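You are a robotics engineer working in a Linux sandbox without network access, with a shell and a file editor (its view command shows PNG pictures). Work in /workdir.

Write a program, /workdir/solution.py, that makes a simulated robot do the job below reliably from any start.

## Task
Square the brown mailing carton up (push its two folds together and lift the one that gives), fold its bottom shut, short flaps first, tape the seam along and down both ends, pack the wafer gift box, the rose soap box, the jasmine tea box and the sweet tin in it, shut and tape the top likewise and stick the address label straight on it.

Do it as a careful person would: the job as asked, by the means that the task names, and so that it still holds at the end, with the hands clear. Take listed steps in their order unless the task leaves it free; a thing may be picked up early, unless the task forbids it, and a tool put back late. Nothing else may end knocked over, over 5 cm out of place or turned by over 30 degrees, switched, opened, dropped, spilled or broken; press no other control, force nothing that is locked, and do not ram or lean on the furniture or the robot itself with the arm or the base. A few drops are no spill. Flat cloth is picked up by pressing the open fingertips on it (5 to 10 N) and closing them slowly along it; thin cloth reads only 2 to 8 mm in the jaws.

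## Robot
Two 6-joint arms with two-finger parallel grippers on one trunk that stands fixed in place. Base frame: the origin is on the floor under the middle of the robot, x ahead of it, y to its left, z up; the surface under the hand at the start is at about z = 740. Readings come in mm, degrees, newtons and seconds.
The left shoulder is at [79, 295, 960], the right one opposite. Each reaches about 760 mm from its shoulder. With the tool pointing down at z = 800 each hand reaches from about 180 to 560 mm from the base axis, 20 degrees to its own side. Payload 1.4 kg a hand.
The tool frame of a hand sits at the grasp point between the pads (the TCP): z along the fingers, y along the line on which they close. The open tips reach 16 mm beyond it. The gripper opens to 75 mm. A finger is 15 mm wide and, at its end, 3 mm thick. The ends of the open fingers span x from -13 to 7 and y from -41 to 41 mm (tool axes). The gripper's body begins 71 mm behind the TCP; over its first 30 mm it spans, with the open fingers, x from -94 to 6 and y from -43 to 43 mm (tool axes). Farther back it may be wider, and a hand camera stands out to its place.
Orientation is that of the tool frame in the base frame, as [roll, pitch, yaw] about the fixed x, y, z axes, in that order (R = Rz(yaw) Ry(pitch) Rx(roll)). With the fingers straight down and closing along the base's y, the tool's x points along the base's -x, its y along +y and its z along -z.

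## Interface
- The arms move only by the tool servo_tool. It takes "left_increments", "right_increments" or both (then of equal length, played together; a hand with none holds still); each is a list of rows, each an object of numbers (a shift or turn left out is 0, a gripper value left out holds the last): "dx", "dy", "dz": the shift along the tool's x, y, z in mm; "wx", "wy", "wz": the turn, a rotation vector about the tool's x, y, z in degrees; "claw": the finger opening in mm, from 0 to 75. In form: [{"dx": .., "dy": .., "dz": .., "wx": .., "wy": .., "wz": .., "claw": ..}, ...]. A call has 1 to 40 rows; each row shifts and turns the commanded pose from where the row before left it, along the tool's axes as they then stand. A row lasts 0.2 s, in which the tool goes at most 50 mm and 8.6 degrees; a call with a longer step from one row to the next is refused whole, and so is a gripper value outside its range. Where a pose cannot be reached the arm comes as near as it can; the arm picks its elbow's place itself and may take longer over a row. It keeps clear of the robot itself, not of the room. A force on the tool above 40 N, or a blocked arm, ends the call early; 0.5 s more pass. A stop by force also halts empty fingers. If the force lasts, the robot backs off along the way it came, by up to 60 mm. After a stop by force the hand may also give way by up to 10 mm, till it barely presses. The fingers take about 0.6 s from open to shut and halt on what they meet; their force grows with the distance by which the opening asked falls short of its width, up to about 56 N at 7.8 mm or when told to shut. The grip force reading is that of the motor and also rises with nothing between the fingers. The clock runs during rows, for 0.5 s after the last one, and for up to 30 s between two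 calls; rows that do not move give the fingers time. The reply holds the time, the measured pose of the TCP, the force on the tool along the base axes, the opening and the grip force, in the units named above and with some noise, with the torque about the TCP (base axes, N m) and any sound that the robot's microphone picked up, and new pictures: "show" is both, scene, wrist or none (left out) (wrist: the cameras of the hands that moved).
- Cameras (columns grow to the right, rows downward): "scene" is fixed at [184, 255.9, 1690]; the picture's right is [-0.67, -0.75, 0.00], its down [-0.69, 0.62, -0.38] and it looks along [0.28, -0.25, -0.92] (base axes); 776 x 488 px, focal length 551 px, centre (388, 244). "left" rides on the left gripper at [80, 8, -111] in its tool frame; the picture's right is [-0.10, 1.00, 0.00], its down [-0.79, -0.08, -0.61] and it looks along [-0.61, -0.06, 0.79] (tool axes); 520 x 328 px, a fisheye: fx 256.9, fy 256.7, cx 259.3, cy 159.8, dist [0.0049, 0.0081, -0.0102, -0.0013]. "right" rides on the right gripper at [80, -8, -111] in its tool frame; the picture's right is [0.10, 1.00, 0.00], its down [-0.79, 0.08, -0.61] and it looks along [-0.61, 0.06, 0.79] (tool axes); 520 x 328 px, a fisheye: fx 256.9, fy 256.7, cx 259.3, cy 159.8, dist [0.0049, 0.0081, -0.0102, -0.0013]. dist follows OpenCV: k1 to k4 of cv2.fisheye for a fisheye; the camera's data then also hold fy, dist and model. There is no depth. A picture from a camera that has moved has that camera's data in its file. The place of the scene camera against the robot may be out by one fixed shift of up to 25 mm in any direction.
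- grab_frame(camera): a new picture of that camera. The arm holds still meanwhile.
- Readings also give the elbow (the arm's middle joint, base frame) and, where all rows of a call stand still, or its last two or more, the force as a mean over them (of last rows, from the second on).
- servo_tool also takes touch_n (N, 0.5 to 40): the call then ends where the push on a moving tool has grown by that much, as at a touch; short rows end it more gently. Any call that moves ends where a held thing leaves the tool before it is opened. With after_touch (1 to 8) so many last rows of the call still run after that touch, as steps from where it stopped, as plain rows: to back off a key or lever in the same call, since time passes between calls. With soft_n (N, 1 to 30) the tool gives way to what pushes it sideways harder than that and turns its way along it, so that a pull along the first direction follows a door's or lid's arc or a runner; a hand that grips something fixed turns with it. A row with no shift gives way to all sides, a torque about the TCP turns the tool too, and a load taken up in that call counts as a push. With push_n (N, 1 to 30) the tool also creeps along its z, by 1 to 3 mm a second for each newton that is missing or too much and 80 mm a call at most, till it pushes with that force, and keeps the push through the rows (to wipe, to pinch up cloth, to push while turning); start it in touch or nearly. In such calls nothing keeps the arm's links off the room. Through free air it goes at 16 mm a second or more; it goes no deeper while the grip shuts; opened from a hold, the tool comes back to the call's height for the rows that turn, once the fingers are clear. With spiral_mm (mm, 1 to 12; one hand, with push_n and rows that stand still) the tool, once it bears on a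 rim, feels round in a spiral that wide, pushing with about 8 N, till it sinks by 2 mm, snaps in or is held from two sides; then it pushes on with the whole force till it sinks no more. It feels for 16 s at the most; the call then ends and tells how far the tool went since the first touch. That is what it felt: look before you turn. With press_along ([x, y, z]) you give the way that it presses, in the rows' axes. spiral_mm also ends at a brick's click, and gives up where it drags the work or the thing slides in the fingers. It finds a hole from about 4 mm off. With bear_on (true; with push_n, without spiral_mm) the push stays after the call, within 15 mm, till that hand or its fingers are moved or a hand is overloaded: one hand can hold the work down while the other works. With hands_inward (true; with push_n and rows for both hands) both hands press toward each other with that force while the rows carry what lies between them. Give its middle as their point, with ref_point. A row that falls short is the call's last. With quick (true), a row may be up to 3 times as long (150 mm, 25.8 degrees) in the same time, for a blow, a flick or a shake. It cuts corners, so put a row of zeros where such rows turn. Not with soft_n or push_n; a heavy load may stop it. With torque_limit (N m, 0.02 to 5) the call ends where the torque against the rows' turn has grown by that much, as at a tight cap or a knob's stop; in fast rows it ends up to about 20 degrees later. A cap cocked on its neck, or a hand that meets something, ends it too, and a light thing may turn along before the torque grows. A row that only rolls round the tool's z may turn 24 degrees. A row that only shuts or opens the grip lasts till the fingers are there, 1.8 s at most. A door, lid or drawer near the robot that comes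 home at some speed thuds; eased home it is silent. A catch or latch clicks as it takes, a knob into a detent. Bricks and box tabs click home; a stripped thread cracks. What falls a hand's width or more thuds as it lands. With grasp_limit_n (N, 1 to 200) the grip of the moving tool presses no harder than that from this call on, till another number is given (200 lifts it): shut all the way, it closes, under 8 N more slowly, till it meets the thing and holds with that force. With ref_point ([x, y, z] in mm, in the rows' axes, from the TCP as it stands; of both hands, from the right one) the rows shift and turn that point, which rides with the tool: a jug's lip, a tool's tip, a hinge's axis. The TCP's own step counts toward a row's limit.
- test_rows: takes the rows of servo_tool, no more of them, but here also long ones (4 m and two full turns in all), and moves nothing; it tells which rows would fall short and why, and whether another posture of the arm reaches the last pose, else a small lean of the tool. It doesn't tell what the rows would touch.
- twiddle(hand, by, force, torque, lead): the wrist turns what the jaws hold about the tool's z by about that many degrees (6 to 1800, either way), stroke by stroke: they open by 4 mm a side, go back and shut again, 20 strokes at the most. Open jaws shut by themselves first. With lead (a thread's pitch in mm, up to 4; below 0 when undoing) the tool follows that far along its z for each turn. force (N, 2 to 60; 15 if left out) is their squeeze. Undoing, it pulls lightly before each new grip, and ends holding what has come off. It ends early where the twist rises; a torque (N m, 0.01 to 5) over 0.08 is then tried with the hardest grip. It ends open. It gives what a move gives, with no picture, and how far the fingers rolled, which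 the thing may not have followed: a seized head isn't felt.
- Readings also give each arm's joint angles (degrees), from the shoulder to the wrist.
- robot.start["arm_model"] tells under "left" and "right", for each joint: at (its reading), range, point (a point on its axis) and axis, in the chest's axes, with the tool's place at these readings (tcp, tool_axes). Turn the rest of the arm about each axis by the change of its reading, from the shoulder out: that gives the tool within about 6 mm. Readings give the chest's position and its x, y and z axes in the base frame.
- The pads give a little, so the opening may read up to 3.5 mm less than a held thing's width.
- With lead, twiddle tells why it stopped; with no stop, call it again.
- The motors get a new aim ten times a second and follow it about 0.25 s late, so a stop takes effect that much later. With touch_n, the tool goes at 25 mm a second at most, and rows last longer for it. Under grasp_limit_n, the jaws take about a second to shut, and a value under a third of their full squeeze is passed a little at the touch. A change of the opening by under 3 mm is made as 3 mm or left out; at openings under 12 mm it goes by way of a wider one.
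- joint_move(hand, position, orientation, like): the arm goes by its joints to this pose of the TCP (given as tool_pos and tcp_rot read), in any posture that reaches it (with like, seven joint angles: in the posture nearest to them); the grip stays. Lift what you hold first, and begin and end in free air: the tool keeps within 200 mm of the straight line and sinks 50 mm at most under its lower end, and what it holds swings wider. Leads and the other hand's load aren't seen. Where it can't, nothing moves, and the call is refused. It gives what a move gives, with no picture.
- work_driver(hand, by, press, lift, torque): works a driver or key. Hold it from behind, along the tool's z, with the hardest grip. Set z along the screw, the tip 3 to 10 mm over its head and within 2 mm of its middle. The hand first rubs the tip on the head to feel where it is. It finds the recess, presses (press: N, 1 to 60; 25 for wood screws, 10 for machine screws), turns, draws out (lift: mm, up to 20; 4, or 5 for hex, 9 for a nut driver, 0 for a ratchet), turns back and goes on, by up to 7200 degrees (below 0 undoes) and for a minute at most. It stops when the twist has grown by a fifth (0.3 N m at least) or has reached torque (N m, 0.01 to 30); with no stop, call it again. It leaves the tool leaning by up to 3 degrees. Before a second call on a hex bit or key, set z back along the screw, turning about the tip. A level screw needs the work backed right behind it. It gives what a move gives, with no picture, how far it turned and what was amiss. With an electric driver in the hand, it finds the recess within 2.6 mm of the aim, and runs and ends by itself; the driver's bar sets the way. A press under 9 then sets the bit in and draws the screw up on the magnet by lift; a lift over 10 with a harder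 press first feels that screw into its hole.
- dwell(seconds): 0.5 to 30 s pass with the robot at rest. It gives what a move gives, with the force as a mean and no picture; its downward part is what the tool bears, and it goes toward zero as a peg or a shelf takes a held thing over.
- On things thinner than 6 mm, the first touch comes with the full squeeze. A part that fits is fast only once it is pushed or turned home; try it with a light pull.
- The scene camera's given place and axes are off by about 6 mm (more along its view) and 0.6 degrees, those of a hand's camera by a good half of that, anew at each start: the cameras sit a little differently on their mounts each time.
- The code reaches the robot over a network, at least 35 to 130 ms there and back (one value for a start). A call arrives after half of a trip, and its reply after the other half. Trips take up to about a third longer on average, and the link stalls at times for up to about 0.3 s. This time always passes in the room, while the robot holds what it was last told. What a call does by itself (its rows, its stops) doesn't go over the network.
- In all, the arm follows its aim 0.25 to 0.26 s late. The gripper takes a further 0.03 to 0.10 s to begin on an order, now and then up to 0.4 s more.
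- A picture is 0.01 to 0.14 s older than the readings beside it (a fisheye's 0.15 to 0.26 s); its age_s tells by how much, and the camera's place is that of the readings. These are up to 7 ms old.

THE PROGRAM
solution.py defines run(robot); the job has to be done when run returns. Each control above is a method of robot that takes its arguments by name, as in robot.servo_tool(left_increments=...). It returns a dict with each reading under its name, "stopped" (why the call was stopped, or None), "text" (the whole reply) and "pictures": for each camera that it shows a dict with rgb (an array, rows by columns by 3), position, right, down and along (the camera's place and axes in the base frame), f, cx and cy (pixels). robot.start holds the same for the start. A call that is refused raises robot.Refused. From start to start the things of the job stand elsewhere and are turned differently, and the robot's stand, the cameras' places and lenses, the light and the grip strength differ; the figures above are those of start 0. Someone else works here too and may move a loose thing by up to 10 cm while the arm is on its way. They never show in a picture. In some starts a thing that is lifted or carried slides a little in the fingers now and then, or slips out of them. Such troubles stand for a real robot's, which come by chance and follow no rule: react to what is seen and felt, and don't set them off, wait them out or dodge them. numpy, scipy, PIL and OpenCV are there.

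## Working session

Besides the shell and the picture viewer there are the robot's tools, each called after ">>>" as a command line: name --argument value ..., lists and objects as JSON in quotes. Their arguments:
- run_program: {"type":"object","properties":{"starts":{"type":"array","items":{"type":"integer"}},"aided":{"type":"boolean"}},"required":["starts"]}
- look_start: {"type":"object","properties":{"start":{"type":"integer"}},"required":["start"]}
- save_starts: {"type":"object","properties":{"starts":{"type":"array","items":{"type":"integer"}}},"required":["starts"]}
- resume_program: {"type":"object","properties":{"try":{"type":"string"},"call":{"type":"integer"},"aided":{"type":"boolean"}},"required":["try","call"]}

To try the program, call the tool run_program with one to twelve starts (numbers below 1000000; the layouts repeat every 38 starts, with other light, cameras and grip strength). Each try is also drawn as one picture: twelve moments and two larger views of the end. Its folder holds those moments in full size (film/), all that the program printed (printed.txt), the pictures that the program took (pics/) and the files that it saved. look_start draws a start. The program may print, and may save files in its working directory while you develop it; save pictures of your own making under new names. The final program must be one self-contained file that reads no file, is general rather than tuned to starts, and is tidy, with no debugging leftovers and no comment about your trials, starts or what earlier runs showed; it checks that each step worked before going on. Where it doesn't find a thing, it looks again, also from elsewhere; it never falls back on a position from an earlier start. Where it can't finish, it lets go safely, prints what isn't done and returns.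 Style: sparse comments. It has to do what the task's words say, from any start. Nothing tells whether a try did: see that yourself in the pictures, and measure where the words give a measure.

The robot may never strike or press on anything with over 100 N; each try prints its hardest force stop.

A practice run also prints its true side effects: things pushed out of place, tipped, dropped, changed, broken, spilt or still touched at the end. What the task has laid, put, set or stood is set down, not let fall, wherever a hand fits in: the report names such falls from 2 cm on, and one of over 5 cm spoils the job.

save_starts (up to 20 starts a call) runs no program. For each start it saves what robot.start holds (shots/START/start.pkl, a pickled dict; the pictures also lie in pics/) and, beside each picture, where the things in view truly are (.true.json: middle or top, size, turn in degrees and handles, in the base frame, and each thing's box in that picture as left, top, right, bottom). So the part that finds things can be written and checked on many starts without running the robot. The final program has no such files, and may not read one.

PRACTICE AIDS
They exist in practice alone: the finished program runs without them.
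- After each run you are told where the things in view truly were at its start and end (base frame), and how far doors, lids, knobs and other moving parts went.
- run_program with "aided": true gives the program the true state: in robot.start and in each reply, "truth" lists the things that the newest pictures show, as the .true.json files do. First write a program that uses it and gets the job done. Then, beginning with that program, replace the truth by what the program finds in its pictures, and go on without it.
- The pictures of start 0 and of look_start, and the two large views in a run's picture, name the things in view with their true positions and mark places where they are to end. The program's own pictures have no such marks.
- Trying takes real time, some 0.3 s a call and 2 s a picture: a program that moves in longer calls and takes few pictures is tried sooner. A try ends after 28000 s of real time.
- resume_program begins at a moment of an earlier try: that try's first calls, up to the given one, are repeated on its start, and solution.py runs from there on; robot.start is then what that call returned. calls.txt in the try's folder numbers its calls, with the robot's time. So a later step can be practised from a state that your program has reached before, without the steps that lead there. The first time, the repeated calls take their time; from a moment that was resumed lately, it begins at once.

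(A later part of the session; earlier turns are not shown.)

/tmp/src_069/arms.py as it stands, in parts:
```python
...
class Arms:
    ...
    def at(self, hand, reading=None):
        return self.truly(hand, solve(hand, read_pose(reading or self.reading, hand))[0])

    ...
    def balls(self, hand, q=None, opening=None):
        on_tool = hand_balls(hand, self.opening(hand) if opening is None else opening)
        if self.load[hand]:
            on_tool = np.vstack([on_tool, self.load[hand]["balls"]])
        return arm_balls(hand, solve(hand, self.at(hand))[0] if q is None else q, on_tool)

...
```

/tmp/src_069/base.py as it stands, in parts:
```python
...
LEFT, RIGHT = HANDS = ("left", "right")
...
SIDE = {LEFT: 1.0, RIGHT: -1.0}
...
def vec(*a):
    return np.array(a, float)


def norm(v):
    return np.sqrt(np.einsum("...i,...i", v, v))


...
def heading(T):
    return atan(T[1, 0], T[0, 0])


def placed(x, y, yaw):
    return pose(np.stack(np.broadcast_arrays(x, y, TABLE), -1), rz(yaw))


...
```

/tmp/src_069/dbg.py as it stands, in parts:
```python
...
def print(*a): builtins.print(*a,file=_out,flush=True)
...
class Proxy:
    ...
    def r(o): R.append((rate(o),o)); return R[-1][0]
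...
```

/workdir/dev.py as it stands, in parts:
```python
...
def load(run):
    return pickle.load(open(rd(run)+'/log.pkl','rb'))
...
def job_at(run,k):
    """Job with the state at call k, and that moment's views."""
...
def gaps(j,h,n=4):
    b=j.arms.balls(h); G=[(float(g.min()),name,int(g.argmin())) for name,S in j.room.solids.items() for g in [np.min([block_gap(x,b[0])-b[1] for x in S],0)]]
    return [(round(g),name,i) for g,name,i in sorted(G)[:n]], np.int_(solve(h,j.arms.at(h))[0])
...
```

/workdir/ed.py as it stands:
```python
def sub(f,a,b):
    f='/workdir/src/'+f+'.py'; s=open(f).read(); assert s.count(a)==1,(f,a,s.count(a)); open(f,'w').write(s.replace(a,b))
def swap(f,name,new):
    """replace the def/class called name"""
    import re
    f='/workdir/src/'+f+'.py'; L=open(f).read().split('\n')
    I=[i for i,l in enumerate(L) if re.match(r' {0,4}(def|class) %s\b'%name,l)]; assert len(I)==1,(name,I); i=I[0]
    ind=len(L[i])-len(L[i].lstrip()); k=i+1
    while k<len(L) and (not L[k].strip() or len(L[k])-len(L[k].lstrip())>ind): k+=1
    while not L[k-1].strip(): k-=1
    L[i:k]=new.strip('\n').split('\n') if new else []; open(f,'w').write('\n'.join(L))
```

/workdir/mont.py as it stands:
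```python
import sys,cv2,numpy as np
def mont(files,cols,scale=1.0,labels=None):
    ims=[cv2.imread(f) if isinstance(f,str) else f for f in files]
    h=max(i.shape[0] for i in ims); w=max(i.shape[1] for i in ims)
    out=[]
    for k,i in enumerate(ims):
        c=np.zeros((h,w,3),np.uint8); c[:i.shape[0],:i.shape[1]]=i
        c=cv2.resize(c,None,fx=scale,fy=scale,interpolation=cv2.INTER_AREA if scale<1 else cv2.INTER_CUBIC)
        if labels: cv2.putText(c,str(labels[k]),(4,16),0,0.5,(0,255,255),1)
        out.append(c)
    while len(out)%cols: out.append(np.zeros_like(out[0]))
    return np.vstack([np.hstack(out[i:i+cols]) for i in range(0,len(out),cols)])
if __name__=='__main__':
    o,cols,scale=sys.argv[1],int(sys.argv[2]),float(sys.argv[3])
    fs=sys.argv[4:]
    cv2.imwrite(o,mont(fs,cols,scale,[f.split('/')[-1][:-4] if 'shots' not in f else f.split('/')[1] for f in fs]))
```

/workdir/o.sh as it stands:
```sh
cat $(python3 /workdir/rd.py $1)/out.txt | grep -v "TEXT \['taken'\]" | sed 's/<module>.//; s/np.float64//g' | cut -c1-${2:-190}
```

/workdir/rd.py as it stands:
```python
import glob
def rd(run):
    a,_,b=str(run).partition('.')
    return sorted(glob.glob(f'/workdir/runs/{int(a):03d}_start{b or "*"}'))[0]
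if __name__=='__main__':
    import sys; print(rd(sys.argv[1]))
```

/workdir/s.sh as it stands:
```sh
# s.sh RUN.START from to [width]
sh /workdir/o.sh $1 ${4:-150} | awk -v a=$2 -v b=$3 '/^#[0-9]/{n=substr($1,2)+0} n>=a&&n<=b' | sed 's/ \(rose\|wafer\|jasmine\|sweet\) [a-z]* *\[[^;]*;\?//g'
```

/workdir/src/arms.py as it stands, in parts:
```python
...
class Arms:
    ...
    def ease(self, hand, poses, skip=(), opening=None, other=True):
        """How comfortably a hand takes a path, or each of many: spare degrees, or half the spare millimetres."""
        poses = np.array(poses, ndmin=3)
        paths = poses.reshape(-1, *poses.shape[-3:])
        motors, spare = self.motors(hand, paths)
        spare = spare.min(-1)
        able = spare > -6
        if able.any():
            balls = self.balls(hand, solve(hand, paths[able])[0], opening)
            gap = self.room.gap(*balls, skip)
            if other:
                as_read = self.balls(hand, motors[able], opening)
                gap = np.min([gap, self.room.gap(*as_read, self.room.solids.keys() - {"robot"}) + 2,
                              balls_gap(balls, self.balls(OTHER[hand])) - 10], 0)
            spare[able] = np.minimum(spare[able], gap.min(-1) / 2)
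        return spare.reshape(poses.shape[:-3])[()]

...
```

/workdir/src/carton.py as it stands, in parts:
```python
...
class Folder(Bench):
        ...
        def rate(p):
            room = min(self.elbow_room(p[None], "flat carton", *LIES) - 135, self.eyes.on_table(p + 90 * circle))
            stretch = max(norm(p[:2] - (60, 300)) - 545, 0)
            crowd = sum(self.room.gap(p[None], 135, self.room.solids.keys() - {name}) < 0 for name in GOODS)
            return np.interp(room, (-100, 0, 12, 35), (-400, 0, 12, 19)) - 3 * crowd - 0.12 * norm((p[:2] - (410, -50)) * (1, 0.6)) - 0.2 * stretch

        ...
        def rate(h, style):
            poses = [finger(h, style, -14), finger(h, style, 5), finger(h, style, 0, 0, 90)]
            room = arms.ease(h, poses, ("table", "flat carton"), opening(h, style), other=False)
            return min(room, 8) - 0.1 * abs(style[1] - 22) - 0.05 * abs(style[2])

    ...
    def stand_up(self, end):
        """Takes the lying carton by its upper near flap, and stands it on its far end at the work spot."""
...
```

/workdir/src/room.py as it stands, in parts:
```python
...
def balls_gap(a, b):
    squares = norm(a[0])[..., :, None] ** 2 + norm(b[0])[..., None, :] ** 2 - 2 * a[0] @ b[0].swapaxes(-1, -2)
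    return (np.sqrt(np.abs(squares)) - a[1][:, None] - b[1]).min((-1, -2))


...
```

```bash
cd /workdir && sed -n 1,290p src/carton.py
```

```text
# ---------------------------------------------------------------- making up the carton

WORK_YAW = 20
LOOSE = (8, 10, 10, 10, 10)
FOLDS = ((0, 0, 0, 0), (0, 85, 0, 85), (0, 85, 0, 0), (0, 0, 0, 85), (35, 88, 0, 88), (0, 88, 45, 88), (45, 88, 45, 88))
FLAT_MIDDLE = vec(0, -HALF_W, 0)


def shut_carton(end):
    """It is given better odds, since a tape's edges look like those of half-open flaps."""
    shape = carton_shape(end, (90,) * 4, (2, 6, 1, 6, 1))
    shape.odds = 1.55
    return shape


class Folder(Bench):
    """Erects the carton, folds its flaps and turns it."""

    flat_spot = None

    def find_spot(self):
        """A place within good reach of both hands where the carton can be turned round."""
        circle = rz(np.arange(0, 360, 15))[:, :, 0]

        def rate(p):
            room = min(self.elbow_room(p[None], "flat carton", *LIES) - 135, self.eyes.on_table(p + 90 * circle))
            stretch = max(norm(p[:2] - (60, 300)) - 545, 0)
            crowd = sum(self.room.gap(p[None], 135, self.room.solids.keys() - {name}) < 0 for name in GOODS)
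            return np.interp(room, (-100, 0, 12, 35), (-400, 0, 12, 19)) - 3 * crowd - 0.12 * norm((p[:2] - (410, -50)) * (1, 0.6)) - 0.2 * stretch

        x, y, _ = max(vec(*product(range(330, 500, 10), range(-260, 80, 10), [TABLE])), key=rate)
        self.spot = placed(x, y, np.interp(y, (-150, -80), (0, WORK_YAW)))

    def find_flat_spot(self):
        """A place for the flat carton where both hands get at its folds. The way there is kept free."""
        F = self.eyes.places["flat carton"]
        things = {name: self.footprint(name, T) for name, T in self.eyes.places.items() if name != "flat carton"}

        def needed(G):
            return [block(G, (-30, -325, -50), (100, 210, 50))] + [
                block(blend(F, G, s), (-127, -255, -50), (127, 105, 50)) for s in (0.5, 1)]

        def cost(G):
            blocks = needed(G)
            gaps = {name: min(block_gap(b, points).min() for b in blocks) for name, points in things.items()}
            overhang = -self.eyes.on_table(apply(G, [(-75, 125, 0), (-75, -275, 0)]))
            overlap = max(0, overhang, 5 - gaps["feeder"], 5 - gaps.get("leaflet", 5))
            return (norm((apply(G, FLAT_MIDDLE) - (405, -70, TABLE)) * (1, 0.6, 1)) + 3 * abs(heading(G))
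                    + 30 * sum(gaps[name] < 0 for name in GOODS) + 20 * overlap)

        grid = product(range(315, 481, 15), range(-310, 31, 20), (0, -8, 8, -16))
        self.flat_spot = min((placed(*p) @ pose(-FLAT_MIDDLE) for p in grid), key=cost)
        if cost(F) < cost(self.flat_spot) + 45:
            self.flat_spot = F
        behind_carton = block(pose(self.spot[:3, 3]), (0, -65, -50), (180, 55, 50))
        self.reserved = needed(self.flat_spot) + [behind_carton]

    def slide_flat(self):
        """Drags the flat carton to its place under the fingertips."""
        arms = self.arms

        def paths(option):
            x, (y, spread), leans = option
            ways = {}
            for h, lean in zip(HANDS, leans):
                T = blend(F, self.flat_spot, np.linspace(0, 1, 6)) @ tips(FLAT_MIDDLE + (x, y + spread * SIDE[h], 10), down(0, lean, -20 * SIDE[h]))
                way = (T[-1] - T[0])[:3, 3]
                way /= max(norm(way), 10)
                ways[h] = np.array([raised(T[0], 45), raised(T[0], 6), pressing(h, T[0], -5 * UP),
                                    *(pressing(h, shifted(P, 7 * way), 2.5 * way - 5 * UP) for P in T),
                                    pressing(h, T[-1], -4 * UP), raised(T[-1], 45)])
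            return ways

        for _ in range(4):
            self.park(*HANDS)
            F = self.look("flat carton")
            if near(F @ pose(FLAT_MIDDLE), self.flat_spot @ pose(FLAT_MIDDLE), 12, 4):
                return
            ways = paths(choose(product((0, 40, 80, -40, 105), ((0, 95), (60, 95), (-60, 95), (90, 70)), ((8, 8), (25, 25), (18, -5))),
                                lambda o: arms.ease_both(paths(o), ("table", "flat carton"), 0), "slide the carton"))
            for h in HANDS:
                arms.travel(h, ways[h][0], claw=0)
            for part in (np.s_[1:3], np.s_[3:-2], np.s_[-2:]):
                arms.move({h: ways[h][part] for h in HANDS}, speed=60, rest=1)
            self.note("flat carton", self.flat_spot)
        self.park(*HANDS)
        self.look("flat carton")

    def packing_spot(self):
        """The work spot, with the carton's long side facing the right shoulder."""
        x, y = self.spot[:2, 3]
        return placed(x, y, atan(y + 300, x - 60) - 3)

    def carton(self, *shapes):
        """Looks at the carton with the hands out of the way."""
        self.note("carton", self.eyes.places["carton"], *shapes)
        self.park(*HANDS)
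        return self.look("carton")

    def let_go(self):
        """Leaves room for flaps that spring up."""
        if "carton" in self.eyes.places and self.eyes.shapes["carton"].angles[1] > 70:
            self.room.solids["carton"] += carton_shape(self.eyes.shapes["carton"].end, FOLDS[-1]).blocks(self.eyes.places["carton"])
        super().let_go()

    def flaps(self, end):
        """How far the far, left, near and right flaps are folded in."""
        shape = self.eyes.shapes["carton"]
        self.carton(shape, shut_carton(end), *(carton_shape(end, a, LOOSE, shape.angles[0]) for a in FOLDS))
        return self.eyes.shapes["carton"].angles[1:]

    def square_up(self):
        """The carton only gives if the fingertips push level with its creases, so the jaws are opened to suit."""
        arms = self.arms
        fold = {LEFT: HALF_L, RIGHT: -HALF_L - 2 * HALF_W}
        crease = {LEFT: 3.5, RIGHT: 8.0}
        level = dict.fromkeys(HANDS, 0.0)
        slide = 70

        def opening(h, style):
            return max(crease[h] / sin(style[1]) - 6, 0)

        def finger(h, style, inward, z=0, angle=0):
            (x, roll, lean), r, late = style, opening(h, style) / 2 + 3, max(angle - 30, 0) / 60
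            inward, roll = inward + SIDE[h] * slide * late, roll + (38 - roll) * late
            if h == RIGHT:
                inward, z = inward + 2 * HALF_W * (1 - cos(angle)), z + 2 * HALF_W * sin(angle) - angle / 6
            elif late:
                z += 4
            at = (x, fold[h] - SIDE[h] * (inward - r * cos(roll)), level[h] + z + r * sin(roll))
            return F @ tips(at, down(0, lean * late, -SIDE[h] * roll))

        def pushing(h, inward, angle, force):
            T = finger(h, style[h], inward, 0, angle)
            return pressing(h, T, -SIDE[h] * force * F[:3, 1] - 2 * UP * (angle <= 30 * (h == LEFT)))

        def rate(h, style):
            poses = [finger(h, style, -14), finger(h, style, 5), finger(h, style, 0, 0, 90)]
            room = arms.ease(h, poses, ("table", "flat carton"), opening(h, style), other=False)
            return min(room, 8) - 0.1 * abs(style[1] - 22) - 0.05 * abs(style[2])

        def styles(x):
            return {h: max(product([x], (16, 22, 30), (0, 15, -15)), key=lambda s: rate(h, s)) for h in HANDS}

        def span():
            return (arms.at(LEFT) - arms.at(RIGHT))[:3, 3] @ F[:3, 1]

        if "carton" in self.eyes.places:
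            return True
        for _ in range(4):
            F = planned = self.eyes.places["flat carton"]
            style = choose(map(styles, (0, 15, -15, 30, -30)), lambda s: min(rate(h, s[h]) for h in HANDS), "get at the folds", 4)
            for h in HANDS:
                arms.travel(h, finger(h, style[h], -14, 60), claw=opening(h, style[h]), rest=1)
            F = self.look("flat carton")
            if near(F, planned, 15, 5) and all(near(arms.aim[h], finger(h, style[h], -14, 60), 40, 10) for h in HANDS):
                break
        arms.move({h: [finger(h, style[h], -14, z) for z in (50, 12)] for h in HANDS})
        arms.move({h: pressing(h, finger(h, style[h], -14, -2), -3 * UP) for h in HANDS}, speed=40, rest=1)
        level = {h: (arms.at(h) - finger(h, style[h], 0))[2, 3] for h in HANDS}
        arms.move({h: [pushing(h, 0, 0, 0), pushing(h, 10, 0, 2)] for h in HANDS}, speed=40, rest=1)
        flat = span()
        arms.move({h: [pushing(h, 5, a, n) for a, n in ((10, 5), (22, 9), (30, 13))] for h in HANDS}, speed=70, rest=1)
        print('level', level, 'gave', flat - span())
        if flat - span() < 21:
            arms.move({h: [pushing(h, 0, 0, 0), finger(h, style[h], -14, 60)] for h in HANDS}, speed=70)
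            raise Trouble("the carton did not give")
        arms.move({h: [pushing(h, 3, a, n) for a, n in ((45, 8), (60, 5), (75, 4), (90, 3))] for h in HANDS}, speed=70)
        self.forget("flat carton")
        self.reserved = []
        self.note("carton", F @ pose((0, -slide, 0)), carton_shape("lying"))
        self.break_creases(style[RIGHT][0], style[RIGHT][2], level[RIGHT])

    def break_creases(self, x, lean, level):
        """Presses the opened carton over the other way, so that it springs back to square."""
        arms, F = self.arms, self.eyes.places["carton"]

        def corner(angle, force, above=0):
            roll = np.interp(angle, (90, 135), (35, 14))
            y = -HALF_L - 2 * HALF_W * cos(angle) + 38 - 24 * cos(roll)
            z = level + 2 * BOARD + 2 * HALF_W * sin(angle) - 22 * sin(roll) + above
            return pressing(RIGHT, F @ tips((x, y, z), down(0, lean, roll)), force * (0.25 * sin(angle) ** 4 * F[:3, 1] - UP))

        arms.go(RIGHT, corner(88, 0, 8), claw=44, speed=60, rest=1)
        arms.go(RIGHT, [corner(90, 5), corner(94, 11)], speed=60)
        arms.go(LEFT, shifted(arms.at(LEFT), F[:3, :3] @ vec(0, 45, 50)), speed=80)
        self.note("carton", F, carton_shape("lying", shear=10))
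        self.park(LEFT)
        arms.go(RIGHT, [corner(a, n) for a, n in ((108, 11), (122, 10), (135, 9))], speed=70, rest=20)
        arms.go(RIGHT, [corner(a, n) for a, n in ((128, 5), (115, 4), (100, 2), (90, 0))] + [corner(85, 0, 45)], speed=90)
        self.note("carton", F, carton_shape("lying", leeway=(15, 1, 1, 1, 1)))

    def stand_up(self, end):
        """Takes the lying carton by its upper near flap, and stands it on its far end at the work spot."""
        arms, F = self.arms, self.carton()
        lying, standing = self.eyes.shapes["carton"], carton_shape(end, leeway=(15, 3, 3, 3, 3))
        if lying.end == end:
            return True
        heel = vec(RIM[end] - WALL / 2, 0, 0)
        spot = self.spot if end == "bottom" else self.packing_spot()
        upright = spot @ pose((-OUT_W, 0, 0), ry(90)) @ pose(-heel)
        shear = lying.angles[0]

        def pinch(body, bend, slant, y, out=0):
            z = vec(cos(slant), sin(slant), 0)
            hinge = body @ pose((-WALL / 2, y + 2 * HALF_W * sin(shear), 2 * HALF_W * cos(shear) + 1.5 * BOARD), ry(bend))
            return hinge @ pose((-58 - out, 0, 0), axes(z, np.sign(slant) * np.cross(z, UP)))

        def path(steep, slant, y):
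            first, last = pinch(F, steep, slant, y), pinch(upright, 0, slant, y)
            poses = []
            for s, lift in zip((0, 0.15, 0.3, 0.5, 0.7, 0.85, 1), (15, 15, 20, 30, 35, 35, 35)):
                bend = max(steep - 90 * s, 3)
                yaw = s * wrap(heading(spot) - heading(F))
                T = pinch(F @ pose(UP * lift, rz(yaw)) @ about(heel, ry(90 * s)), bend, slant, y)
                T[:2, 3] = blend(first, last, s)[:2, 3]
                poses.append(T)
            return poses + [last]

        def entry(steep, slant, y):
            T = pose(pinch(F, 0, slant, y)[:3, 3], pinch(F, steep, slant, y)[:3, :3])
            return [shifted(T, F[:3, :3] @ vec(x, 0, z)) for x, z in ((-40, 70), (-40, 16), (-3, 12))]

        def leave(steep, slant, y):
            return pose(pinch(upright, -2, slant, y, 42)[:3, 3], pinch(upright, -30, slant, y)[:3, :3])

        def rate(option):
            y, steep, slant, hand = option
            way = steep, -SIDE[hand] * slant, y
            return arms.ease(hand, entry(*way) + path(*way) + [leave(*way)], ("carton",), 60, other=False)

        y, steep, slant, hand = choose(product((0, -20, 20), (25, 35, 45), (45, 32, 58), (RIGHT, LEFT)), rate, "stand the carton up", 4)
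        way = steep, -SIDE[hand] * slant, y
        self.make_way(hand, entry(*way) + path(*way))
        arms.travel(hand, entry(*way)[0], claw=60)
        arms.go(hand, entry(*way)[1:], speed=70)
        if not 0.8 < arms.grip(hand, 0) < 9:
            arms.go(hand, entry(*way)[::-1], claw=60, speed=70)
            raise Trouble("the flap is not in the fingers")
        self.note("carton", F, lying, standing)
        arms.go(hand, path(*way)[:-1], speed=120, turn=25)
        arms.go(hand, path(*way)[-1], speed=40, rest=1)
        arms.grip(hand, 55)
        arms.go(hand, leave(*way), speed=120)
        self.note("carton", spot, standing, lying)

    def fold_short(self, end):
        """Both hands pinch the short flaps to square the carton, then push them far enough in that they stay level."""
        arms, S = self.arms, self.eyes.places["carton"]
        hinge, deepest = RIM[end] - BOARD, 148 if end == "bottom" else 140
        shear = self.eyes.shapes["carton"].angles[0]

        def finger(h, lean, angle, opening, frame=self.spot, shear=0):
            roll, r = np.interp(angle, (0, 45), (0, 20)), 50
            out = BOARD / 2 + np.interp(opening, (0, 8), (0, BOARD / 2))
            at = (-28, SIDE[h] * (HALF_L - r * sin(angle) + out * cos(angle)) - 28 * sin(shear), hinge + r * cos(angle) + out * sin(angle))
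            return frame @ tips(at, down(shear, lean, -SIDE[h] * roll)) @ pose((0, -SIDE[h] * opening / 2, 0))

        def folding(h, angle, force):
            return pressing(h, finger(h, lean, angle, 30), force * (self.spot[:3, :3] @ vec(0, -SIDE[h] * cos(angle), -sin(angle))))

        def above(h, lean):
            return raised(finger(h, lean + 20 * (end == "bottom"), 0, 0, S, shear), 44)

        def rate(lean):
            return arms.ease_both({h: np.array([above(h, lean)] + [finger(h, lean, a, 30) for a in (0, 30, 60, 90, deepest)])
                                   for h in HANDS}, ("carton",), 30)

        lean = choose((10, 15, 20, 25, 30, 0), rate, "fold the short flaps")
        for h in (RIGHT, LEFT):
            arms.travel(h, above(h, lean), claw=70)
        arms.move({h: finger(h, lean, 0, 0, S, shear) for h in HANDS}, speed=100)
        arms.move(dict(arms.aim), claw=0)
        arms.move({h: finger(h, lean, 0, 0) for h in HANDS}, speed=70, rest=1)
        self.note("carton", self.spot, carton_shape(end, (0, 85, 0, 85), LOOSE))
        arms.move({h: finger(h, lean, 0, 20) for h in HANDS}, claw=30, rest=2)
        stages = (8, 4), (18, 8), (35, 9), (60, 8), (90, 7), (115, 7), (135, 7), (deepest, 7)
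        arms.move({h: [folding(h, *stage) for stage in stages] for h in HANDS}, speed=50, rest=40)
        arms.move({h: [finger(h, lean, 100, 30), raised(finger(h, lean + 20, 60, 30), 80)] for h in HANDS}, speed=120)

    def fold_long(self, end):
        """The long flaps jam on short ones that stand proud, so the right hand keeps those down till the left one
        has turned the far flap well over them. The left hand then steadies the carton, and ends holding both flaps."""
        arms, S = self.arms, self.eyes.places["carton"]
        far, close = (min(a, 58) * (a > 10) for a in self.eyes.shapes["carton"].angles[1::2])
        along = {LEFT: 85, RIGHT: 35}

        def finger(h, angle, roll, opening, r=54, inward=0, downward=0, lean=50):
```

```bash
cd /workdir && sh tr.sh 071 200 | head -70; cat dev.py | head -90; cat src/dbg.py
```

```text
## runs/071_start12: 16 steps, === end at call 807
=== TROUBLE in pack: the jasmine tea box cannot be brought to its place [bring] at call 493
## runs/071_start16: 16 steps, === end at call 716
=== TROUBLE in seal: the flap is not in the fingers [fold_long] at call 562
=== TROUBLE in seal: the flap is not in the fingers [fold_long] at call 574
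## runs/071_start2: 16 steps, === end at call 789
=== TROUBLE in pack: the jasmine tea box slipped out of the fingers [travel] at call 381
=== TROUBLE in seal: the flap is not in the fingers [fold_long] at call 637
=== TROUBLE in seal: the flap is not in the fingers [fold_long] at call 649
=== TROUBLE in seal: the flap is not in the fingers [fold_long] at call 661
## runs/071_start20: 3 steps, === end at call 145
=== TROUBLE in stand_up: a pose was out of reach [] at call 79
=== TROUBLE in stand_up: a pose was out of reach [] at call 90
=== TROUBLE in stand_up: a pose was out of reach [] at call 101
=== TROUBLE in stand_up: a pose was out of reach [] at call 112
=== TROUBLE in stand_up: a pose was out of reach [] at call 123
=== TROUBLE in stand_up: a pose was out of reach [] at call 134
=== TROUBLE in stand_up: a pose was out of reach [] at call 145
## runs/071_start22: 16 steps, === end at call 696
## runs/071_start24: 10 steps, === end at call 446
TROUBLE: too many rounds
## runs/071_start25: 16 steps, === end at call 649
## runs/071_start3: 4 steps, === end at call 290
=== TROUBLE in seal: a pose was out of reach [tack/take_gun/pick] at call 168
=== TROUBLE in seal: the flap is not in the fingers [fold_long] at call 212
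=== TROUBLE in seal: the flap is not in the fingers [fold_long] at call 240
=== TROUBLE in seal: no room or reach to fold the short flaps [fold_short/choose/choose] at call 251 (no readings)
=== TROUBLE in seal: no room or reach to fold the short flaps [fold_short/choose/choose] at call 258 (no readings)
=== TROUBLE in seal: the flap is not in the fingers [fold_long] at call 272
=== TROUBLE in seal: the flap is not in the fingers [fold_long] at call 290
## runs/071_start33: 4 steps, === end at call 310 (no readings)
=== TROUBLE in seal: the gun slipped out of the fingers [tack/take_gun/pick] at call 132
=== TROUBLE in seal: the gun slipped out of the fingers [tape/put/travel] at call 240
=== TROUBLE in seal: no room or reach to move the gun [bring/plan_shift] at call 248 (no readings)
=== TROUBLE in seal: no room or reach to move the gun [bring/plan_shift] at call 255 (no readings)
=== TROUBLE in seal: the gun is not to be seen [bring/look] at call 277 (no readings)
=== TROUBLE in seal: the gun is not to be seen [bring/look] at call 301 (no readings)
=== TROUBLE in seal: no room or reach to move the gun [bring/plan_shift] at call 310 (no readings)
## runs/071_start34: 16 steps, === end at call 646
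## runs/071_start37: 16 steps, === end at call 631
=== TROUBLE in seal: a pose was out of reach [tape/put/grip] at call 156
=== TROUBLE in seal: a pose was out of reach [tape/put/grip] at call 213
## runs/071_start7: 8 steps, === end at call 370 (no readings)
=== TROUBLE in pack: no room or reach to move the rose soap box [bring/plan_shift] at call 328 (no readings)
=== TROUBLE in pack: no room or reach to move the rose soap box [bring/plan_shift] at call 335 (no readings)
=== TROUBLE in pack: no room or reach to move the rose soap box [bring/plan_shift] at call 342 (no readings)
=== TROUBLE in pack: no room or reach to move the rose soap box [bring/plan_shift] at call 349 (no readings)
=== TROUBLE in pack: no room or reach to move the rose soap box [bring/plan_shift] at call 356 (no readings)
=== TROUBLE in pack: no room or reach to move the rose soap box [bring/plan_shift] at call 363 (no readings)
=== TROUBLE in pack: no room or reach to move the rose soap box [bring/plan_shift] at call 370 (no readings)
import pickle,json,glob,os,sys
from mont import mont
from rd import rd
for _f in open('/workdir/order.txt').read().split():
    exec(compile(open(f'/workdir/src/{_f}.py').read(),f'src/{_f}.py','exec'))
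np.set_printoptions(precision=1,suppress=True,linewidth=170)
def box_edges(c,size,yaw):
    P=np.array([[x,y,z] for x in(-1,1) for y in(-1,1) for z in(-1,1)])*np.array(size)/2
    P=P@rz(yaw).T+c
    return [(P[i],P[j]) for i in range(8) for j in range(i) if bin(i^j).count('1')==1]
def draw(v,edges,scale=2,img=None,col=(255,0,255),T=None):
    if img is None: img=cv2.resize(v.rgb[...,::-1],None,fx=scale,fy=scale,interpolation=cv2.INTER_CUBIC)
    for a,b in edges:
        p=(v.project(np.linspace(a,b,12),T)+0.5)*scale-0.5
        cv2.polylines(img,[np.round(np.clip(p,-1e4,1e4)*16).astype(np.int32)],False,col,1,cv2.LINE_AA,4)
    return img
def truth0(s):
    T={}
    for c in ['scene','left','right']:
        for t in json.load(open(f'/workdir/shots/{s%38}/pics/000_{c}.true.json'))['things']: T[t['name']]=t
    return T
def load(run):
    return pickle.load(open(rd(run)+'/log.pkl','rb'))
def rectify(v,F,x0,x1,y0,y1,k=3,grid=20):
    xs=np.arange(x0,x1,1/k); ys=np.arange(y1,y0,-1/k)
    X,Y=np.meshgrid(xs,ys); p=v.project(apply(F,np.stack([X,Y,0*X],-1))).astype(np.float32)
    im=cv2.remap(np.uint8(np.clip(v.rgb[...,::-1]*255,0,255)),p[...,0],p[...,1],cv2.INTER_CUBIC)
    if grid:
        for x in range(int(np.ceil(x0/grid))*grid,x1,grid):
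            for y in range(int(np.ceil(y0/grid))*grid,y1,grid): cv2.circle(im,(int((x-x0)*k),int((y1-y)*k)),1,(255,255,0),-1)
            cv2.putText(im,str(x),(int((x-x0)*k)-8,10),0,.35,(255,255,0))
        for y in range(int(np.ceil(y0/grid))*grid,y1,grid): cv2.putText(im,str(y),(0,int((y1-y)*k)+4),0,.35,(255,255,0))
    return im
def overlay(v,parts,poses,edges=None,scale=2,others=()):
    im=np.uint8(np.clip(v.rgb[...,::-1]*255*(0.75+0.25*v.clear[...,None])+(1-v.clear[...,None])*vec(40,0,0),0,255))
    im=cv2.resize(im,None,fx=scale,fy=scale,interpolation=cv2.INTER_CUBIC)
    E=visible_edges(v,parts,poses,others)
    for p,o in zip(v.pixels(E[3]),E[5]): cv2.circle(im,tuple(np.int32(((p+.5)*scale-.5)*16)),20,(255,0,255) if o else (255,255,0),-1,cv2.LINE_AA,4)
    if edges is not None:
        for p in v.pixels(edges[3]): cv2.circle(im,tuple(np.int32(((p+.5)*scale-.5)*16)),14,(0,255,0),-1,cv2.LINE_AA,4)
    return im
LAY=pickle.load(open('/workdir/layouts.pkl','rb'))
def bare(s=None):
    class F: start=pickle.load(open('/workdir/shots/0/start.pkl','rb'))
    a=Arms(F,Room())
    if s is not None: a.room.solids.update({n:SHAPES[n].blocks(T) for n,T in LAY[s].items() if n not in('table','flat carton')})
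    return a
def job_at(run,k):
    """Job with the state at call k, and that moment's views."""
    L=load(run); n=max(i for i in range(k+1) if L[i] and 'left_tool_pos' in L[i]); r=dict(L[n]); r['pictures']=dict(r.get('pictures') or {})
    for x in L[n+1:]:
        if 'left_tool_pos' in x: break
        r['pictures'].update(x['pictures'])
    class R: start=r
    j=Job(R); st=L[k]['state']
    for n,o in dict(job=j,arms=j.arms,room=j.room,eyes=j.eyes).items(): o.__dict__.update(st.get(n,{}))
    j.eyes.shapes.update({n:LIES[n][i] for n,i in st.get('lies',{}).items()})
    if st.get('shape'):
        (a,kw),an=st['shape']; j.eyes.shapes['carton']=carton_shape(*a,**kw); j.eyes.shapes['carton'].angles=an
    return j,{c:j.eyes.view(c) for c in r['pictures']}
def gaps(j,h,n=4):
    b=j.arms.balls(h); G=[(float(g.min()),name,int(g.argmin())) for name,S in j.room.solids.items() for g in [np.min([block_gap(x,b[0])-b[1] for x in S],0)]]
    return [(round(g),name,i) for g,name,i in sorted(G)[:n]], np.int_(solve(h,j.arms.at(h))[0])
def true_carton(L,k,S):
    for i in sorted(range(len(L)),key=lambda i:abs(i-k-.4)):
        for t in (L[i] or {}).get('truth') or []:
            if L[i].get('pictures') and t['name'].endswith('carton inside'):
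                return placed(*t['top'][:2],heading(S)+wrap(t['yaw']+90-heading(S),180))
def fingers(run,calls,hands=HANDS,z0=0):
    L=load(run); j=job_at(run,calls[0])[0]
    for k in calls:
        if 'left_tool_pos' not in L[k]: continue
        S=L[k]['state']['eyes']['places']['carton']; C=true_carton(L,k,S)
        for h in hands:
            T=inv(C)@j.arms.at(h,L[k]); o=L[k][h+'_opening']/2+2
            print(k,h[0],'tips',apply(T,(-2,o,16))-UP*z0,apply(T,(-2,-o,16))-UP*z0,'y',np.int_(100*T[:3,1]),'z',np.int_(100*T[:3,2]),'carton off',(inv(S)@C)[:2,3])
def surveyed(run):
    L=load(run); j,V=job_at(run,5); return j,[V['scene']]+[j.eyes.view(h,r) for r in L[1:5] for h in HANDS]
def tipsof(run,ks,end):
    L=load(run); j=job_at(run,ks[0])[0]; S=j.eyes.places['carton']
    for k in ks:
        def tip(h,s): return np.int_(np.round(apply(inv(S)@j.arms.at(h,L[k]),(-2,s*(L[k][h+'_opening']/2+2),16))-UP*RIM[end]))
        if 't' in L[k]: print(k,'L',tip(LEFT,1),tip(LEFT,-1),'R',tip(RIGHT,1),tip(RIGHT,-1),'F',*[np.int_(S[:3,:3].T@L[k][h+'_contact_force']) for h in HANDS])
        else: print(k,*['%s=%d'%(''.join(w[0] for w in t['name'].split()[3:]),t['now']) for t in L[k]['truth'] if 'now' in t and end in t['name']])
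def why(s,hand,poses,skip=(),opening=None):
    poses=np.reshape(poses,(-1,4,4)); q=solve(hand,poses)[0]; m,sp=s.motors(hand,poses); k=int(np.argmin(sp)); b=s.balls(hand,q,opening)
    G={n:np.min([block_gap(x,b[0])-b[1] for x in S],0) for n,S in s.room.solids.items() if not n.startswith(tuple(skip)) and S}
    r=s.balls(hand,m,opening); G['read']=np.min([block_gap(x,r[0])-r[1] for x in s.room.solids['robot']],0)+2
    N=sorted(G,key=lambda n:G[n].min())[:2]
    return 'spare %.0f at %d %s;'%(sp[k],k,np.int_(m[k]))+''.join(' %s %.0f at %s;'%(n,G[n].min(),np.int_(np.unravel_index(G[n].argmin(),G[n].shape))) for n in N)+' other %.0f'%balls_gap(b,s.balls(OTHER[hand])).min()

import pickle,builtins,base64,traceback,time,copy
_out=open('out.txt','w')
def print(*a): builtins.print(*a,file=_out,flush=True)
np.set_printoptions(precision=1,suppress=True,linewidth=170)
STATE=None
TRUTH={}
def short(n): return n.replace('brown mailing carton','c')
class Proxy:
    def __init__(s,r):
        s.r=r; s.start=r.start; s.Refused=r.Refused; s.log=[]; s.job=None; s.quiet=False
    def snap(s):
        j=s.job
        if j is None: return None
        return copy.deepcopy({n:{k:v for k,v in o.__dict__.items() if k not in('robot','room','arms','eyes','reading','shapes','doubts','take_stock','glance','survey')} for n,o in parts(j).items()}|dict(lies={n:LIES[n].index(j.eyes.shapes[n]) for n in LIES},doubts=[n for n in LIES if len(j.eyes.doubts.get(n) or ())>1],shape=(j.eyes.shapes['carton'].made,j.eyes.shapes['carton'].angles) if 'carton' in j.eyes.shapes else None))
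    def note(s,r):
        s.log.append(dict(r))
        if r.get('pictures') and r.get('truth'):
            f={short(t['name']):t for t in r['truth']}; TRUTH.update(f)
            for t in f.values(): t['call']=len(s.log)-1
            print('    T',' '.join('%s=%d'%(''.join(w[0] for w in n.split()[1:]),t['now']) for n,t in sorted(f.items()) if 'now' in t),*['%s %s %s %s;'%(n[:8],np.int_(t.get('centre',t.get('top'))),t.get('yaw'),t.get('tilt','')) for n,t in f.items() if n in WATCH])
    def __getattr__(s,name):
        def call(**k):
            if s.log and s.log[-1] is not None: s.log[-1].setdefault('state',s.snap())
            r=getattr(s.r,name)(**k)
            if name=='servo_tool':
                st=[f.name for f in traceback.extract_stack() if f.name not in('call','send','move','go','run','main','<lambda>','attempt')][-2:]
                for h in HANDS:
                    if h+'_increments' in k:
                        print('#%d'%len(s.log),'/'.join(st),h[0],'t',r['t'],np.int_(np.round(r[h+'_tool_pos'])),'e',np.int_(np.round(vec(*r[h+'_tool_pos'])-s.job.arms.aim[h][:3,3])),'F',vec(*(r.get(h+'_mean force') or r[h+'_contact_force'])),'op',r[h+'_opening'])
            extra=[l[:220] for l in r['text'].split('\n') if l and not l.startswith(('left_','right_','chest','t:','left joints','right joints','stops so far')) and 'png' not in l]
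            if extra: print('  TEXT',extra)
            s.note(r); gun_report(s.job,r)
            return r
        return call
WATCH=['c inside']
def parts(j): return dict(job=j,**{n:getattr(j,n) for n in('arms','room','eyes') if hasattr(j,n)})
def mark(name):
    P.log[-1]['state']=P.snap(); print('=== %s at call %d%s'%(name,len(P.log)-1,'' if 't' in P.log[-1] else ' (no readings)'))
def pic(*cams):
    for c in cams: P.grab_frame(camera=c)
def run(robot):
    global P
    P=Proxy(robot)
    st=pickle.loads(base64.b64decode(STATE)) if STATE else None
    if st: P.log=[None]*st['n']; P.start=dict(st['reading'],**robot.start); TRUTH.update(st['truth'])
    P.note(P.start)
    j=P.job=Job(P)
    if st:
        for n,o in parts(j).items(): o.__dict__.update(st['state'].get(n,{}))
        j.eyes.shapes.update({n:LIES[n][i] for n,i in st['state'].get('lies',{}).items()}); j.eyes.doubts.update({n:LIES[n] for n in LIES if n in st['state'].get('doubts',()) or n not in j.eyes.places})
        if st['state'].get('shape'):
            (a,k),an=st['state']['shape']; j.eyes.shapes['carton']=carton_shape(*a,**k); j.eyes.shapes['carton'].angles=an
    try: main(j)
    except Exception: print(traceback.format_exc()[-1500:])
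    finally:
        mark('end'); pickle.dump(P.log,open('log.pkl','wb'))
VERB=[False]; LOUD=[]
_ease=Arms.ease
def ease(s,hand,poses,skip=(),opening=None,other=True):
    v=_ease(s,hand,poses,skip,opening,other)
    if VERB[0] and np.ndim(v)==0:
        q,sp=solve(hand,np.reshape(poses,(-1,4,4))); k=int(np.argmin(sp)); b=s.balls(hand,q,opening)
        G={n:np.min([block_gap(x,b[0])-b[1] for x in S],0) for n,S in s.room.solids.items() if n not in skip and S}
        n=min(G,key=lambda n:G[n].min())
        print('      ease %s %.0f: spare %.0f at %d %s; %s %.0f at %s; other %.0f'%(hand,v,sp[k],k,np.int_(q[k]),n,G[n].min(),np.int_(np.unravel_index(G[n].argmin(),G[n].shape)),balls_gap(b,s.balls(OTHER[hand])).min() if other else 999))
    return v
Arms.ease=ease
_choose=choose
def choose(options,rate,what,enough=6):
    t=time.time(); R=[]
    def r(o): R.append((rate(o),o)); return R[-1][0]
    VERB[0]=what in LOUD
    try: return _choose(options,r,what,enough)
    finally:
        sc,ch=max(R,key=lambda p:p[0],default=(-99,None))
        f=lambda c:'T(%d,%d,%d,%d)'%(*c[:3,3],heading(c)) if isinstance(c,np.ndarray) and c.shape==(4,4) else '('+' '.join(map(f,c))+')' if isinstance(c,(tuple,list)) else str(c)
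        print('   chose',what,'%.1f'%sc,f(ch)[:100],'(%d, %.1fs)'%(len(R),time.time()-t))
        if sc<0 and R: VERB[0]=True; rate(ch)
        VERB[0]=False
CS=[None]; _cs=carton_shape
def carton_shape(*a,**k): s=_cs(*a,**k); s.made=(a,k); return s
def steps(j,upto=99,limit=7):
    n=0
    for i,(w,f,*a) in enumerate(j.steps()[:upto]):
        k=0
        while getattr(j,'done',0)<=i:
            try:
                if f(*a): j.done=i+1
            except (Trouble,P.Refused) as t:
                mark('TROUBLE in %s: %s [%s]'%(f.__name__,t,'/'.join(x.name for x in traceback.extract_tb(t.__traceback__)[2:] if x.name not in('go','move','send')))); n+=1
                if n>=limit: return
                j.let_go()
            k+=1; mark('%d %s %s %s'%(i,f.__name__,a,'done' if getattr(j,'done',0)>i else 'round'))
            if k>8: return print('TROUBLE: too many rounds')
def gun_report(j,r):
    ld=j.arms.load[RIGHT]
    if not ld or ld['name']!='gun' or 'carton' not in j.eyes.places: return
    S=j.eyes.places['carton']; G=j.arms.at(RIGHT,r if 'left_tool_pos' in r else None)@inv(ld['grip'])
    def d(G):
        L=inv(S)@G; h=-L[:3,0]
        return '%s a %.0f side %.0f twist %.0f'%(apply(L,ROLLER),atan(h[2],h[1]),np.degrees(np.arcsin(h[0])),np.degrees(np.arcsin(L[0,1])))
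    t=[t for t in r.get('truth') or [] if t['name']=='red tape gun' and r.get('pictures')]
    s=''
    if t:
        t=t[0]
        def res(w):
            R=turned(w)@G[:3,:3]
            return [*(R@vec(-93,-17.3,0)+t['centre']-t['handles'][0]),1.5*np.hypot(R[0,0],R[1,0])*wrap(heading(R)-t['yaw']),1.5*(np.degrees(np.arccos(np.clip(R[2,2],-1,1)))-t.get('tilt',0)),*(0.15*w)]
        s='| true '+d(pose(t['centre'],turned(least_squares(res,np.zeros(3)+.1).x)@G[:3,:3])@pose((0,0,-29)))
    if G[2,3]>TABLE+70 and (s or 'left_tool_pos' in r): print('      gun',d(G),s)
```

```bash
cd /workdir && sh s.sh 071.20 74 80 330 | cut -c1-420; cat > /tmp/e.py <<'E'
from dev import *
L=load('71.20')
print([l for l in L[79]['text'].split('\n') if 'reach' in l])
j,V=job_at('71.20',79)
a=j.arms
bl=a.balls(LEFT); br=a.balls(RIGHT)
D=norm(bl[0][:,None]-br[0][None])-bl[1][:,None]-br[1]
i,k=np.unravel_index(D.argmin(),D.shape); print(D.min(),i,k,bl[0][i],bl[1][i],br[0][k],br[1][k],len(br[1]))
print(gaps(j,LEFT)); print(a.at(LEFT)); print(L[79]['left_joint angles'],L[79]['right_joint angles'])
print(j.spot[:3,3], j.flat_spot[:3,3], {n:(np.int_(T[:2,3]),int(heading(T))) for n,T in j.eyes.places.items()})
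E
python3 - < /tmp/e.py
```

```text
#74 park/travel r t 139.6 [ 297 -423  975] e [-3 -3 -5] F [ 0.2 -0.9 -0.9] op 74.8
    T bbf=0 btf=0 bw=90 fbf=0 ftf=0 lw=89 rbf=0 rtf=0 rw=89 c inside [ 299 -266  818] -94.0 ;
    T bbf=0 btf=0 bw=90 fbf=0 ftf=0 lbf=0 lw=89 rbf=0 rtf=0 rw=89 c inside [ 299 -266  818] -94.0 ;
    T bbf=0 btf=0 bw=90 fbf=0 ftf=0 lbf=0 lw=89 rbf=0 rtf=0 rw=89
   carton [(660, 0.86, 143, 0)] [ 343 -269] -4 [0 0 0 0 0]
   chose stand the carton up 7.9 (0 45 58 left) (18, 0.0s)
#78 stand_up/travel l t 145.2 [ 194 -259  970] e [-1  1  4] F [ 0.  -0.6  1.7] op 60.0
#79 steps/stand_up l t 146.5 [ 193 -260  926] e [-39   3  18] F [ 0.3 -1.3  0.3] op 60.0
  TEXT ['left hand out of reach, approached as far as the arm can: row 4 (row 4: the arm would meet the other arm; short by 8.0 mm and 0.0 degrees)']
=== TROUBLE in stand_up: a pose was out of reach [] at call 79
#80 steps/let_go r t 147.3 [ 297 -423  975] e [-2 -3 -3] F [ 0.   0.3 -0.8] op 74.8
['left hand out of reach, approached as far as the arm can: row 4 (row 4: the arm would meet the other arm; short by 8.0 mm and 0.0 degrees)']
29.472039594571996 7 35 [ 154.3 -247.3 1014.4] 16.0 [  89.4 -319.4 1024.2] 52.0 38
([(21, 'robot', 16), (35, 'carton', 26), (47, "carton's inside", 26), (152, 'table', 11)], array([-82,  32, 105, -26,  78,  44]))
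[[   0.6    0.7    0.3  194.5]
 [   0.5   -0.1   -0.9 -260.4]
 [  -0.6    0.7   -0.4  922.2]
 [   0.     0.     0.     1. ]]
[82.8, 32.3, 0.0, 106.2, -27.5, 101.4, -40.9] [-34.2, 12.0, 0.0, 93.7, 80.9, 69.9, -39.3]
[ 330. -170.  740.] [ 345. -235.  740.] {'feeder': (array([437,  61]), -63), 'leaflet': (array([ 590, -509]), -31), 'wafer gift box': (array([610, -72]), 48), 'rose soap box': (array([ 693, -107]), 12), 'jasmine tea box': (array([ 529, -286]), 37), 'sweet tin': (array([ 566, -195]), -2), 'gun': (array([ 375, -628]), -40), 'carton': (array([ 343, -269]), -4)}
```

```bash
cd /workdir && cat > /tmp/e.py <<'E'
from ed import *
sub('arms',"""            gap = self.room.gap(*balls, skip)
            if other:""","""            other_shoulder = vec((85, -310 * SIDE[hand], 1030)), vec(92)
            gap = np.minimum(self.room.gap(*balls, skip), balls_gap(balls, other_shoulder))
            if other:""")
E
python3 - < /tmp/e.py; cat > /tmp/e.py <<'E'
from dev import *
import dev
j,V=job_at('71.20',76)
def ch(options,rate,what,enough=6):
    R=sorted([(round(float(rate(o)),1),o) for o in options],key=lambda p:-p[0])
    print(R[:10]); print([r for r in R if r[1][3]=='right'][:4]); raise SystemExit
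dev.choose=ch
j.carton=lambda *a: j.eyes.places['carton']
j.stand_up('bottom')
E
python3 - < /tmp/e.py; cat dry.py
```

```text
[(-8.0, (0, 25, 45, 'left')), (-8.0, (0, 35, 45, 'left')), (-8.0, (0, 45, 45, 'left')), (-16.5, (-20, 25, 45, 'left')), (-16.5, (-20, 35, 45, 'left')), (-16.5, (-20, 45, 45, 'left')), (-22.1, (20, 35, 58, 'left')), (-22.4, (20, 25, 58, 'left')), (-25.7, (20, 45, 58, 'left')), (-29.8, (0, 35, 58, 'left'))]
[(-39.2, (20, 35, 32, 'right')), (-44.2, (20, 25, 45, 'right')), (-45.0, (-20, 25, 32, 'right')), (-45.6, (20, 25, 32, 'right'))]
import sys,pickle,io,json,re,numpy as np
FAST=__import__('os').environ.get('FAST')
LAY=pickle.load(open('layouts.pkl','rb'))
src=open('solution.py').read().replace("_out=open('out.txt','w')","import io; _out=io.StringIO()").replace("pickle.dump(P.log,open('log.pkl','wb'))","pass")
for a in('flat - span() < 21','abs(tip(LEFT)[2] - 7) > 13 or proud > 7','self.roller_at()[2] < top - 12'): src=src.replace(a,'False')
src=src.replace('edge = self.roller_at()[1] + 4','edge = wall + 4')
src=re.sub(r'angle = max\(atan\(tip.*','angle = aim',src)
src=src.replace('tip(RIGHT)[0] + offset','-5')
def dry(s,spot=None):
    ns={}; exec(compile(src,'solution.py','exec'),ns); lay=dict(LAY[s%38]); table=lay.pop('table')
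    class Fake:
        Refused=type('Refused',(Exception,),{})
        def __init__(f):
            f.start=dict(pickle.load(open(f'shots/{s%38}/start.pkl','rb')))
            if ns['STATE']: f.start=pickle.loads(ns['base64'].b64decode(ns['STATE']))['reading']
            f.o=dict(f.start,stopped=None,text='',pictures={},heard='rip '*9+'snap'); f.T={h:ns['read_pose'](f.o,h) for h in('left','right')}
        def servo_tool(f,**k):
            for h in f.T:
                rows=k.get(h+'_increments',[]); worst=99
                for r in rows:
                    d=[r['dx'],r['dy'],r['dz']]; w=[r['wx'],r['wy'],r['wz']]
                    assert np.linalg.norm(d)<=50 and np.linalg.norm(w)<=8.6,(d,w)
                    f.T[h]=f.T[h]@ns['pose'](d,ns['turned'](w)); worst=min(worst,ns['solve'](h,f.T[h])[1])
                    if 'claw' in r:
                        fr=sys._getframe(); wd=0
                        while fr and not wd: wd=fr.f_locals['shape'].width if fr.f_code.co_name=='pick' and 'shape' in fr.f_locals else 0; fr=fr.f_back
                        f.o[h+'_opening']=r['claw'] or wd or 3
                if rows: n=len(rows)
                if worst<-1: ns['print']('DRY out of reach',h,round(worst,1),len(ns['P'].log))
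                f.o[h+'_tool_pos']=f.T[h][:3,3]; f.o[h+'_tcp_rot']=ns['Rotation'].from_matrix(f.T[h][:3,:3]).as_euler('xyz',degrees=True)
            f.o['t']=round(f.o['t']+n*.2+.6,1)
            return dict(f.o)
        def grab_frame(f,**k): return dict(f.o)
        dwell=test_rows=grab_frame
    def stock(j,r): j.eyes.places.update(lay); j.eyes.table=table
    ns['Bench'].take_stock=stock
    ns['Bench'].glance=lambda j,n,c=0,guess=None:dict(T=j.eyes.places[n],angles=j.eyes.shapes[n].angles,share=1,count=100)
    ns['Labeller'].label_hold=lambda j,s,c:(s,(0,0,0)); ns['Labeller'].label_near=lambda j,L:np.zeros(3) if j.label_pressed or L[2,3]<830 else None
    ns['Packer'].inside=lambda j,n:True
    tp=ns['Taper'].tape
    def tape(j,end): tp(j,end); j.strips=getattr(j,'strips',0)+1
    ns['Taper'].tape=tape; ns['Taper'].taped=lambda j,end:(True,True,j.strips%2==0)
    ns['steps'].__defaults__=(99,1)
    if FAST:
        def travel(a,h,T,skip=(),margin=22,claw=None,rest=0):
            if a.motors(h,T)[1]<-4: raise ns['Trouble']('unreachable')
            f=a.robot.r; a.sent[h]=f.T[h]=a.command(h,T); a.go(h,T,claw=claw)
        ns['Arms'].travel=travel
    if spot: ns['Folder'].find_spot=lambda j:setattr(j,'spot',ns['placed'](*spot))
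    if 'DRY' in ns: ns['DRY'](ns)
    ns['run'](Fake()); j=ns['P'].job
    return ns['_out'].getvalue()+'spot %s'%(None if j.spot is None else j.spot[:2,3])
if __name__=='__main__':
    if len(sys.argv)==2:
        t=dry(int(sys.argv[1])).split('\n')
        print('\n'.join(l[:200] for l in t if not l.startswith(('#','      gun')))); print([l for l in t if l.startswith('#')][-1:])
    else:
        for s in sys.argv[2:]:
            t=dry(int(s)).split('\n')
            print(s,t[-1],'steps',sum(l.startswith('===') and ' done ' in l for l in t),'|',*dict.fromkeys([re.sub(r'\s+',' ',l).replace('chose','')[:70 if 'ease' in l or 'TR' in l or 'shift' in l else 34]+' |' for l in t if re.search(r'^DRY|TROUBLE|Error|^      ease \w+ -|shift.*cost ([5-9]|\d\d|inf)|chose [a-z ]+ (-|[01]\.)',l) and 'chose fetch' not in l]),flush=True)
```

```bash
cd /workdir && cat > /tmp/e.py <<'E'
from dev import *
import dev
j,V=job_at('71.20',76)
for n in list(j.room.solids):
    if n not in('table','robot'): del j.room.solids[n]
class Stop(Exception): pass
def ch(options,rate,what,enough=6):
    R=[]
    for o in options:
        R.append((float(rate(o)),o))
        if R[-1][0]>=6: break
    raise Stop(max(R,key=lambda p:p[0]))
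dev.choose=ch
for spot in ((330,-170,0),(400,-150,0)):
  j.spot=placed(*spot)
  print(spot,list(range(-380,0,30)))
  for x in range(315,481,20):
    row=[]
    for y in range(-380,0,30):
        j.carton=lambda *a: placed(x,y,0)
        try: j.stand_up('bottom')
        except Stop as s: v,o=s.args[0]; row.append('%4d%s'%(v,o[3][0]))
    print(x,*row)
E
python3 - < /tmp/e.py; python3 - <<'E'
import pickle,numpy as np
L=pickle.load(open('/workdir/layouts.pkl','rb'))
print([(s,tuple(np.int_(L[s]['feeder'][:2,3]).tolist())) for s in L if L[s]['feeder'][1,3]<200])
E
```

```text
(330, -170, 0) [-380, -350, -320, -290, -260, -230, -200, -170, -140, -110, -80, -50, -20]
315   -7l   -7l   -7l   -7l   -7l    2l    6l    7l    6l    6l    6l    6l    6l
335   -7l   -7l   -7l   -7l   -6r    4l    6l    6l    7l    7l    7l    7l    6r
355   -7l   -7l   -7l   -7l   -3r    6l    6l    6l    6l    6l    6l    6l    8r
375   -7l   -7l   -7l   -6r    3r    6l    6l    6l    6l    6l    6l    6l    6l
395   -6l   -7l   -7l    6r    6r    7l   11l   11l   11l   11l   11l   11l    7l
415   -7l   -7l   -7l    6r    9l   12l   17l   18l   18l   18l   18l   15l    6r
435   -1l   -2l    0l    6r    8l   18l   20l   20l   20l   20l   19l   16l    7r
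455    5l    5l    7l    9l   15l   21l   21l   21l   21l   21l   20l   17l    8r
475    7l    9l   14l   16l   18l   20l   21l   21l   21l   21l   21l    6r    8r
(400, -150, 0) [-380, -350, -320, -290, -260, -230, -200, -170, -140, -110, -80, -50, -20]
315   -9l   -9l   -9l   -9l   -9l    2l    3l    3l    3l    3l    3l    3l    6r
335   -9l   -9l   -9l   -9l   -6r    3l    3l    3l    3l    3l    3l    3l    6r
355   -9l   -9l   -9l   -9l   -6r    3l    3l    3l    3l    3l    3l    3l    7r
375   -9l   -9l   -9l   -6r   -1l    3l    3l    3l    3l    3l    3l    3l    8r
395   -9l   -9l   -9l   -6r    3l    3l    5r    3l    3l    3l    3l    5r    6r
415   -9l   -9l   -9l   -1l    3l    3l    5r    3l    3l    3l    3l    7r    6r
435   -2l   -4l    0l    3l    3l    4r    6r    3l    3l    3l    5r    6r    6r
455    3l    3l    3l    3l    3l    7r    6r    5r    4r    5r    6r    6r    6r
475    3l    3l    3l    3l    3l    9r    6r    6r    6r    6r    6r    6r    6rTraceback (most recent call last):
  File "<stdin>", line 3, in <module>
TypeError: list indices must be integers or slices, not dict
```

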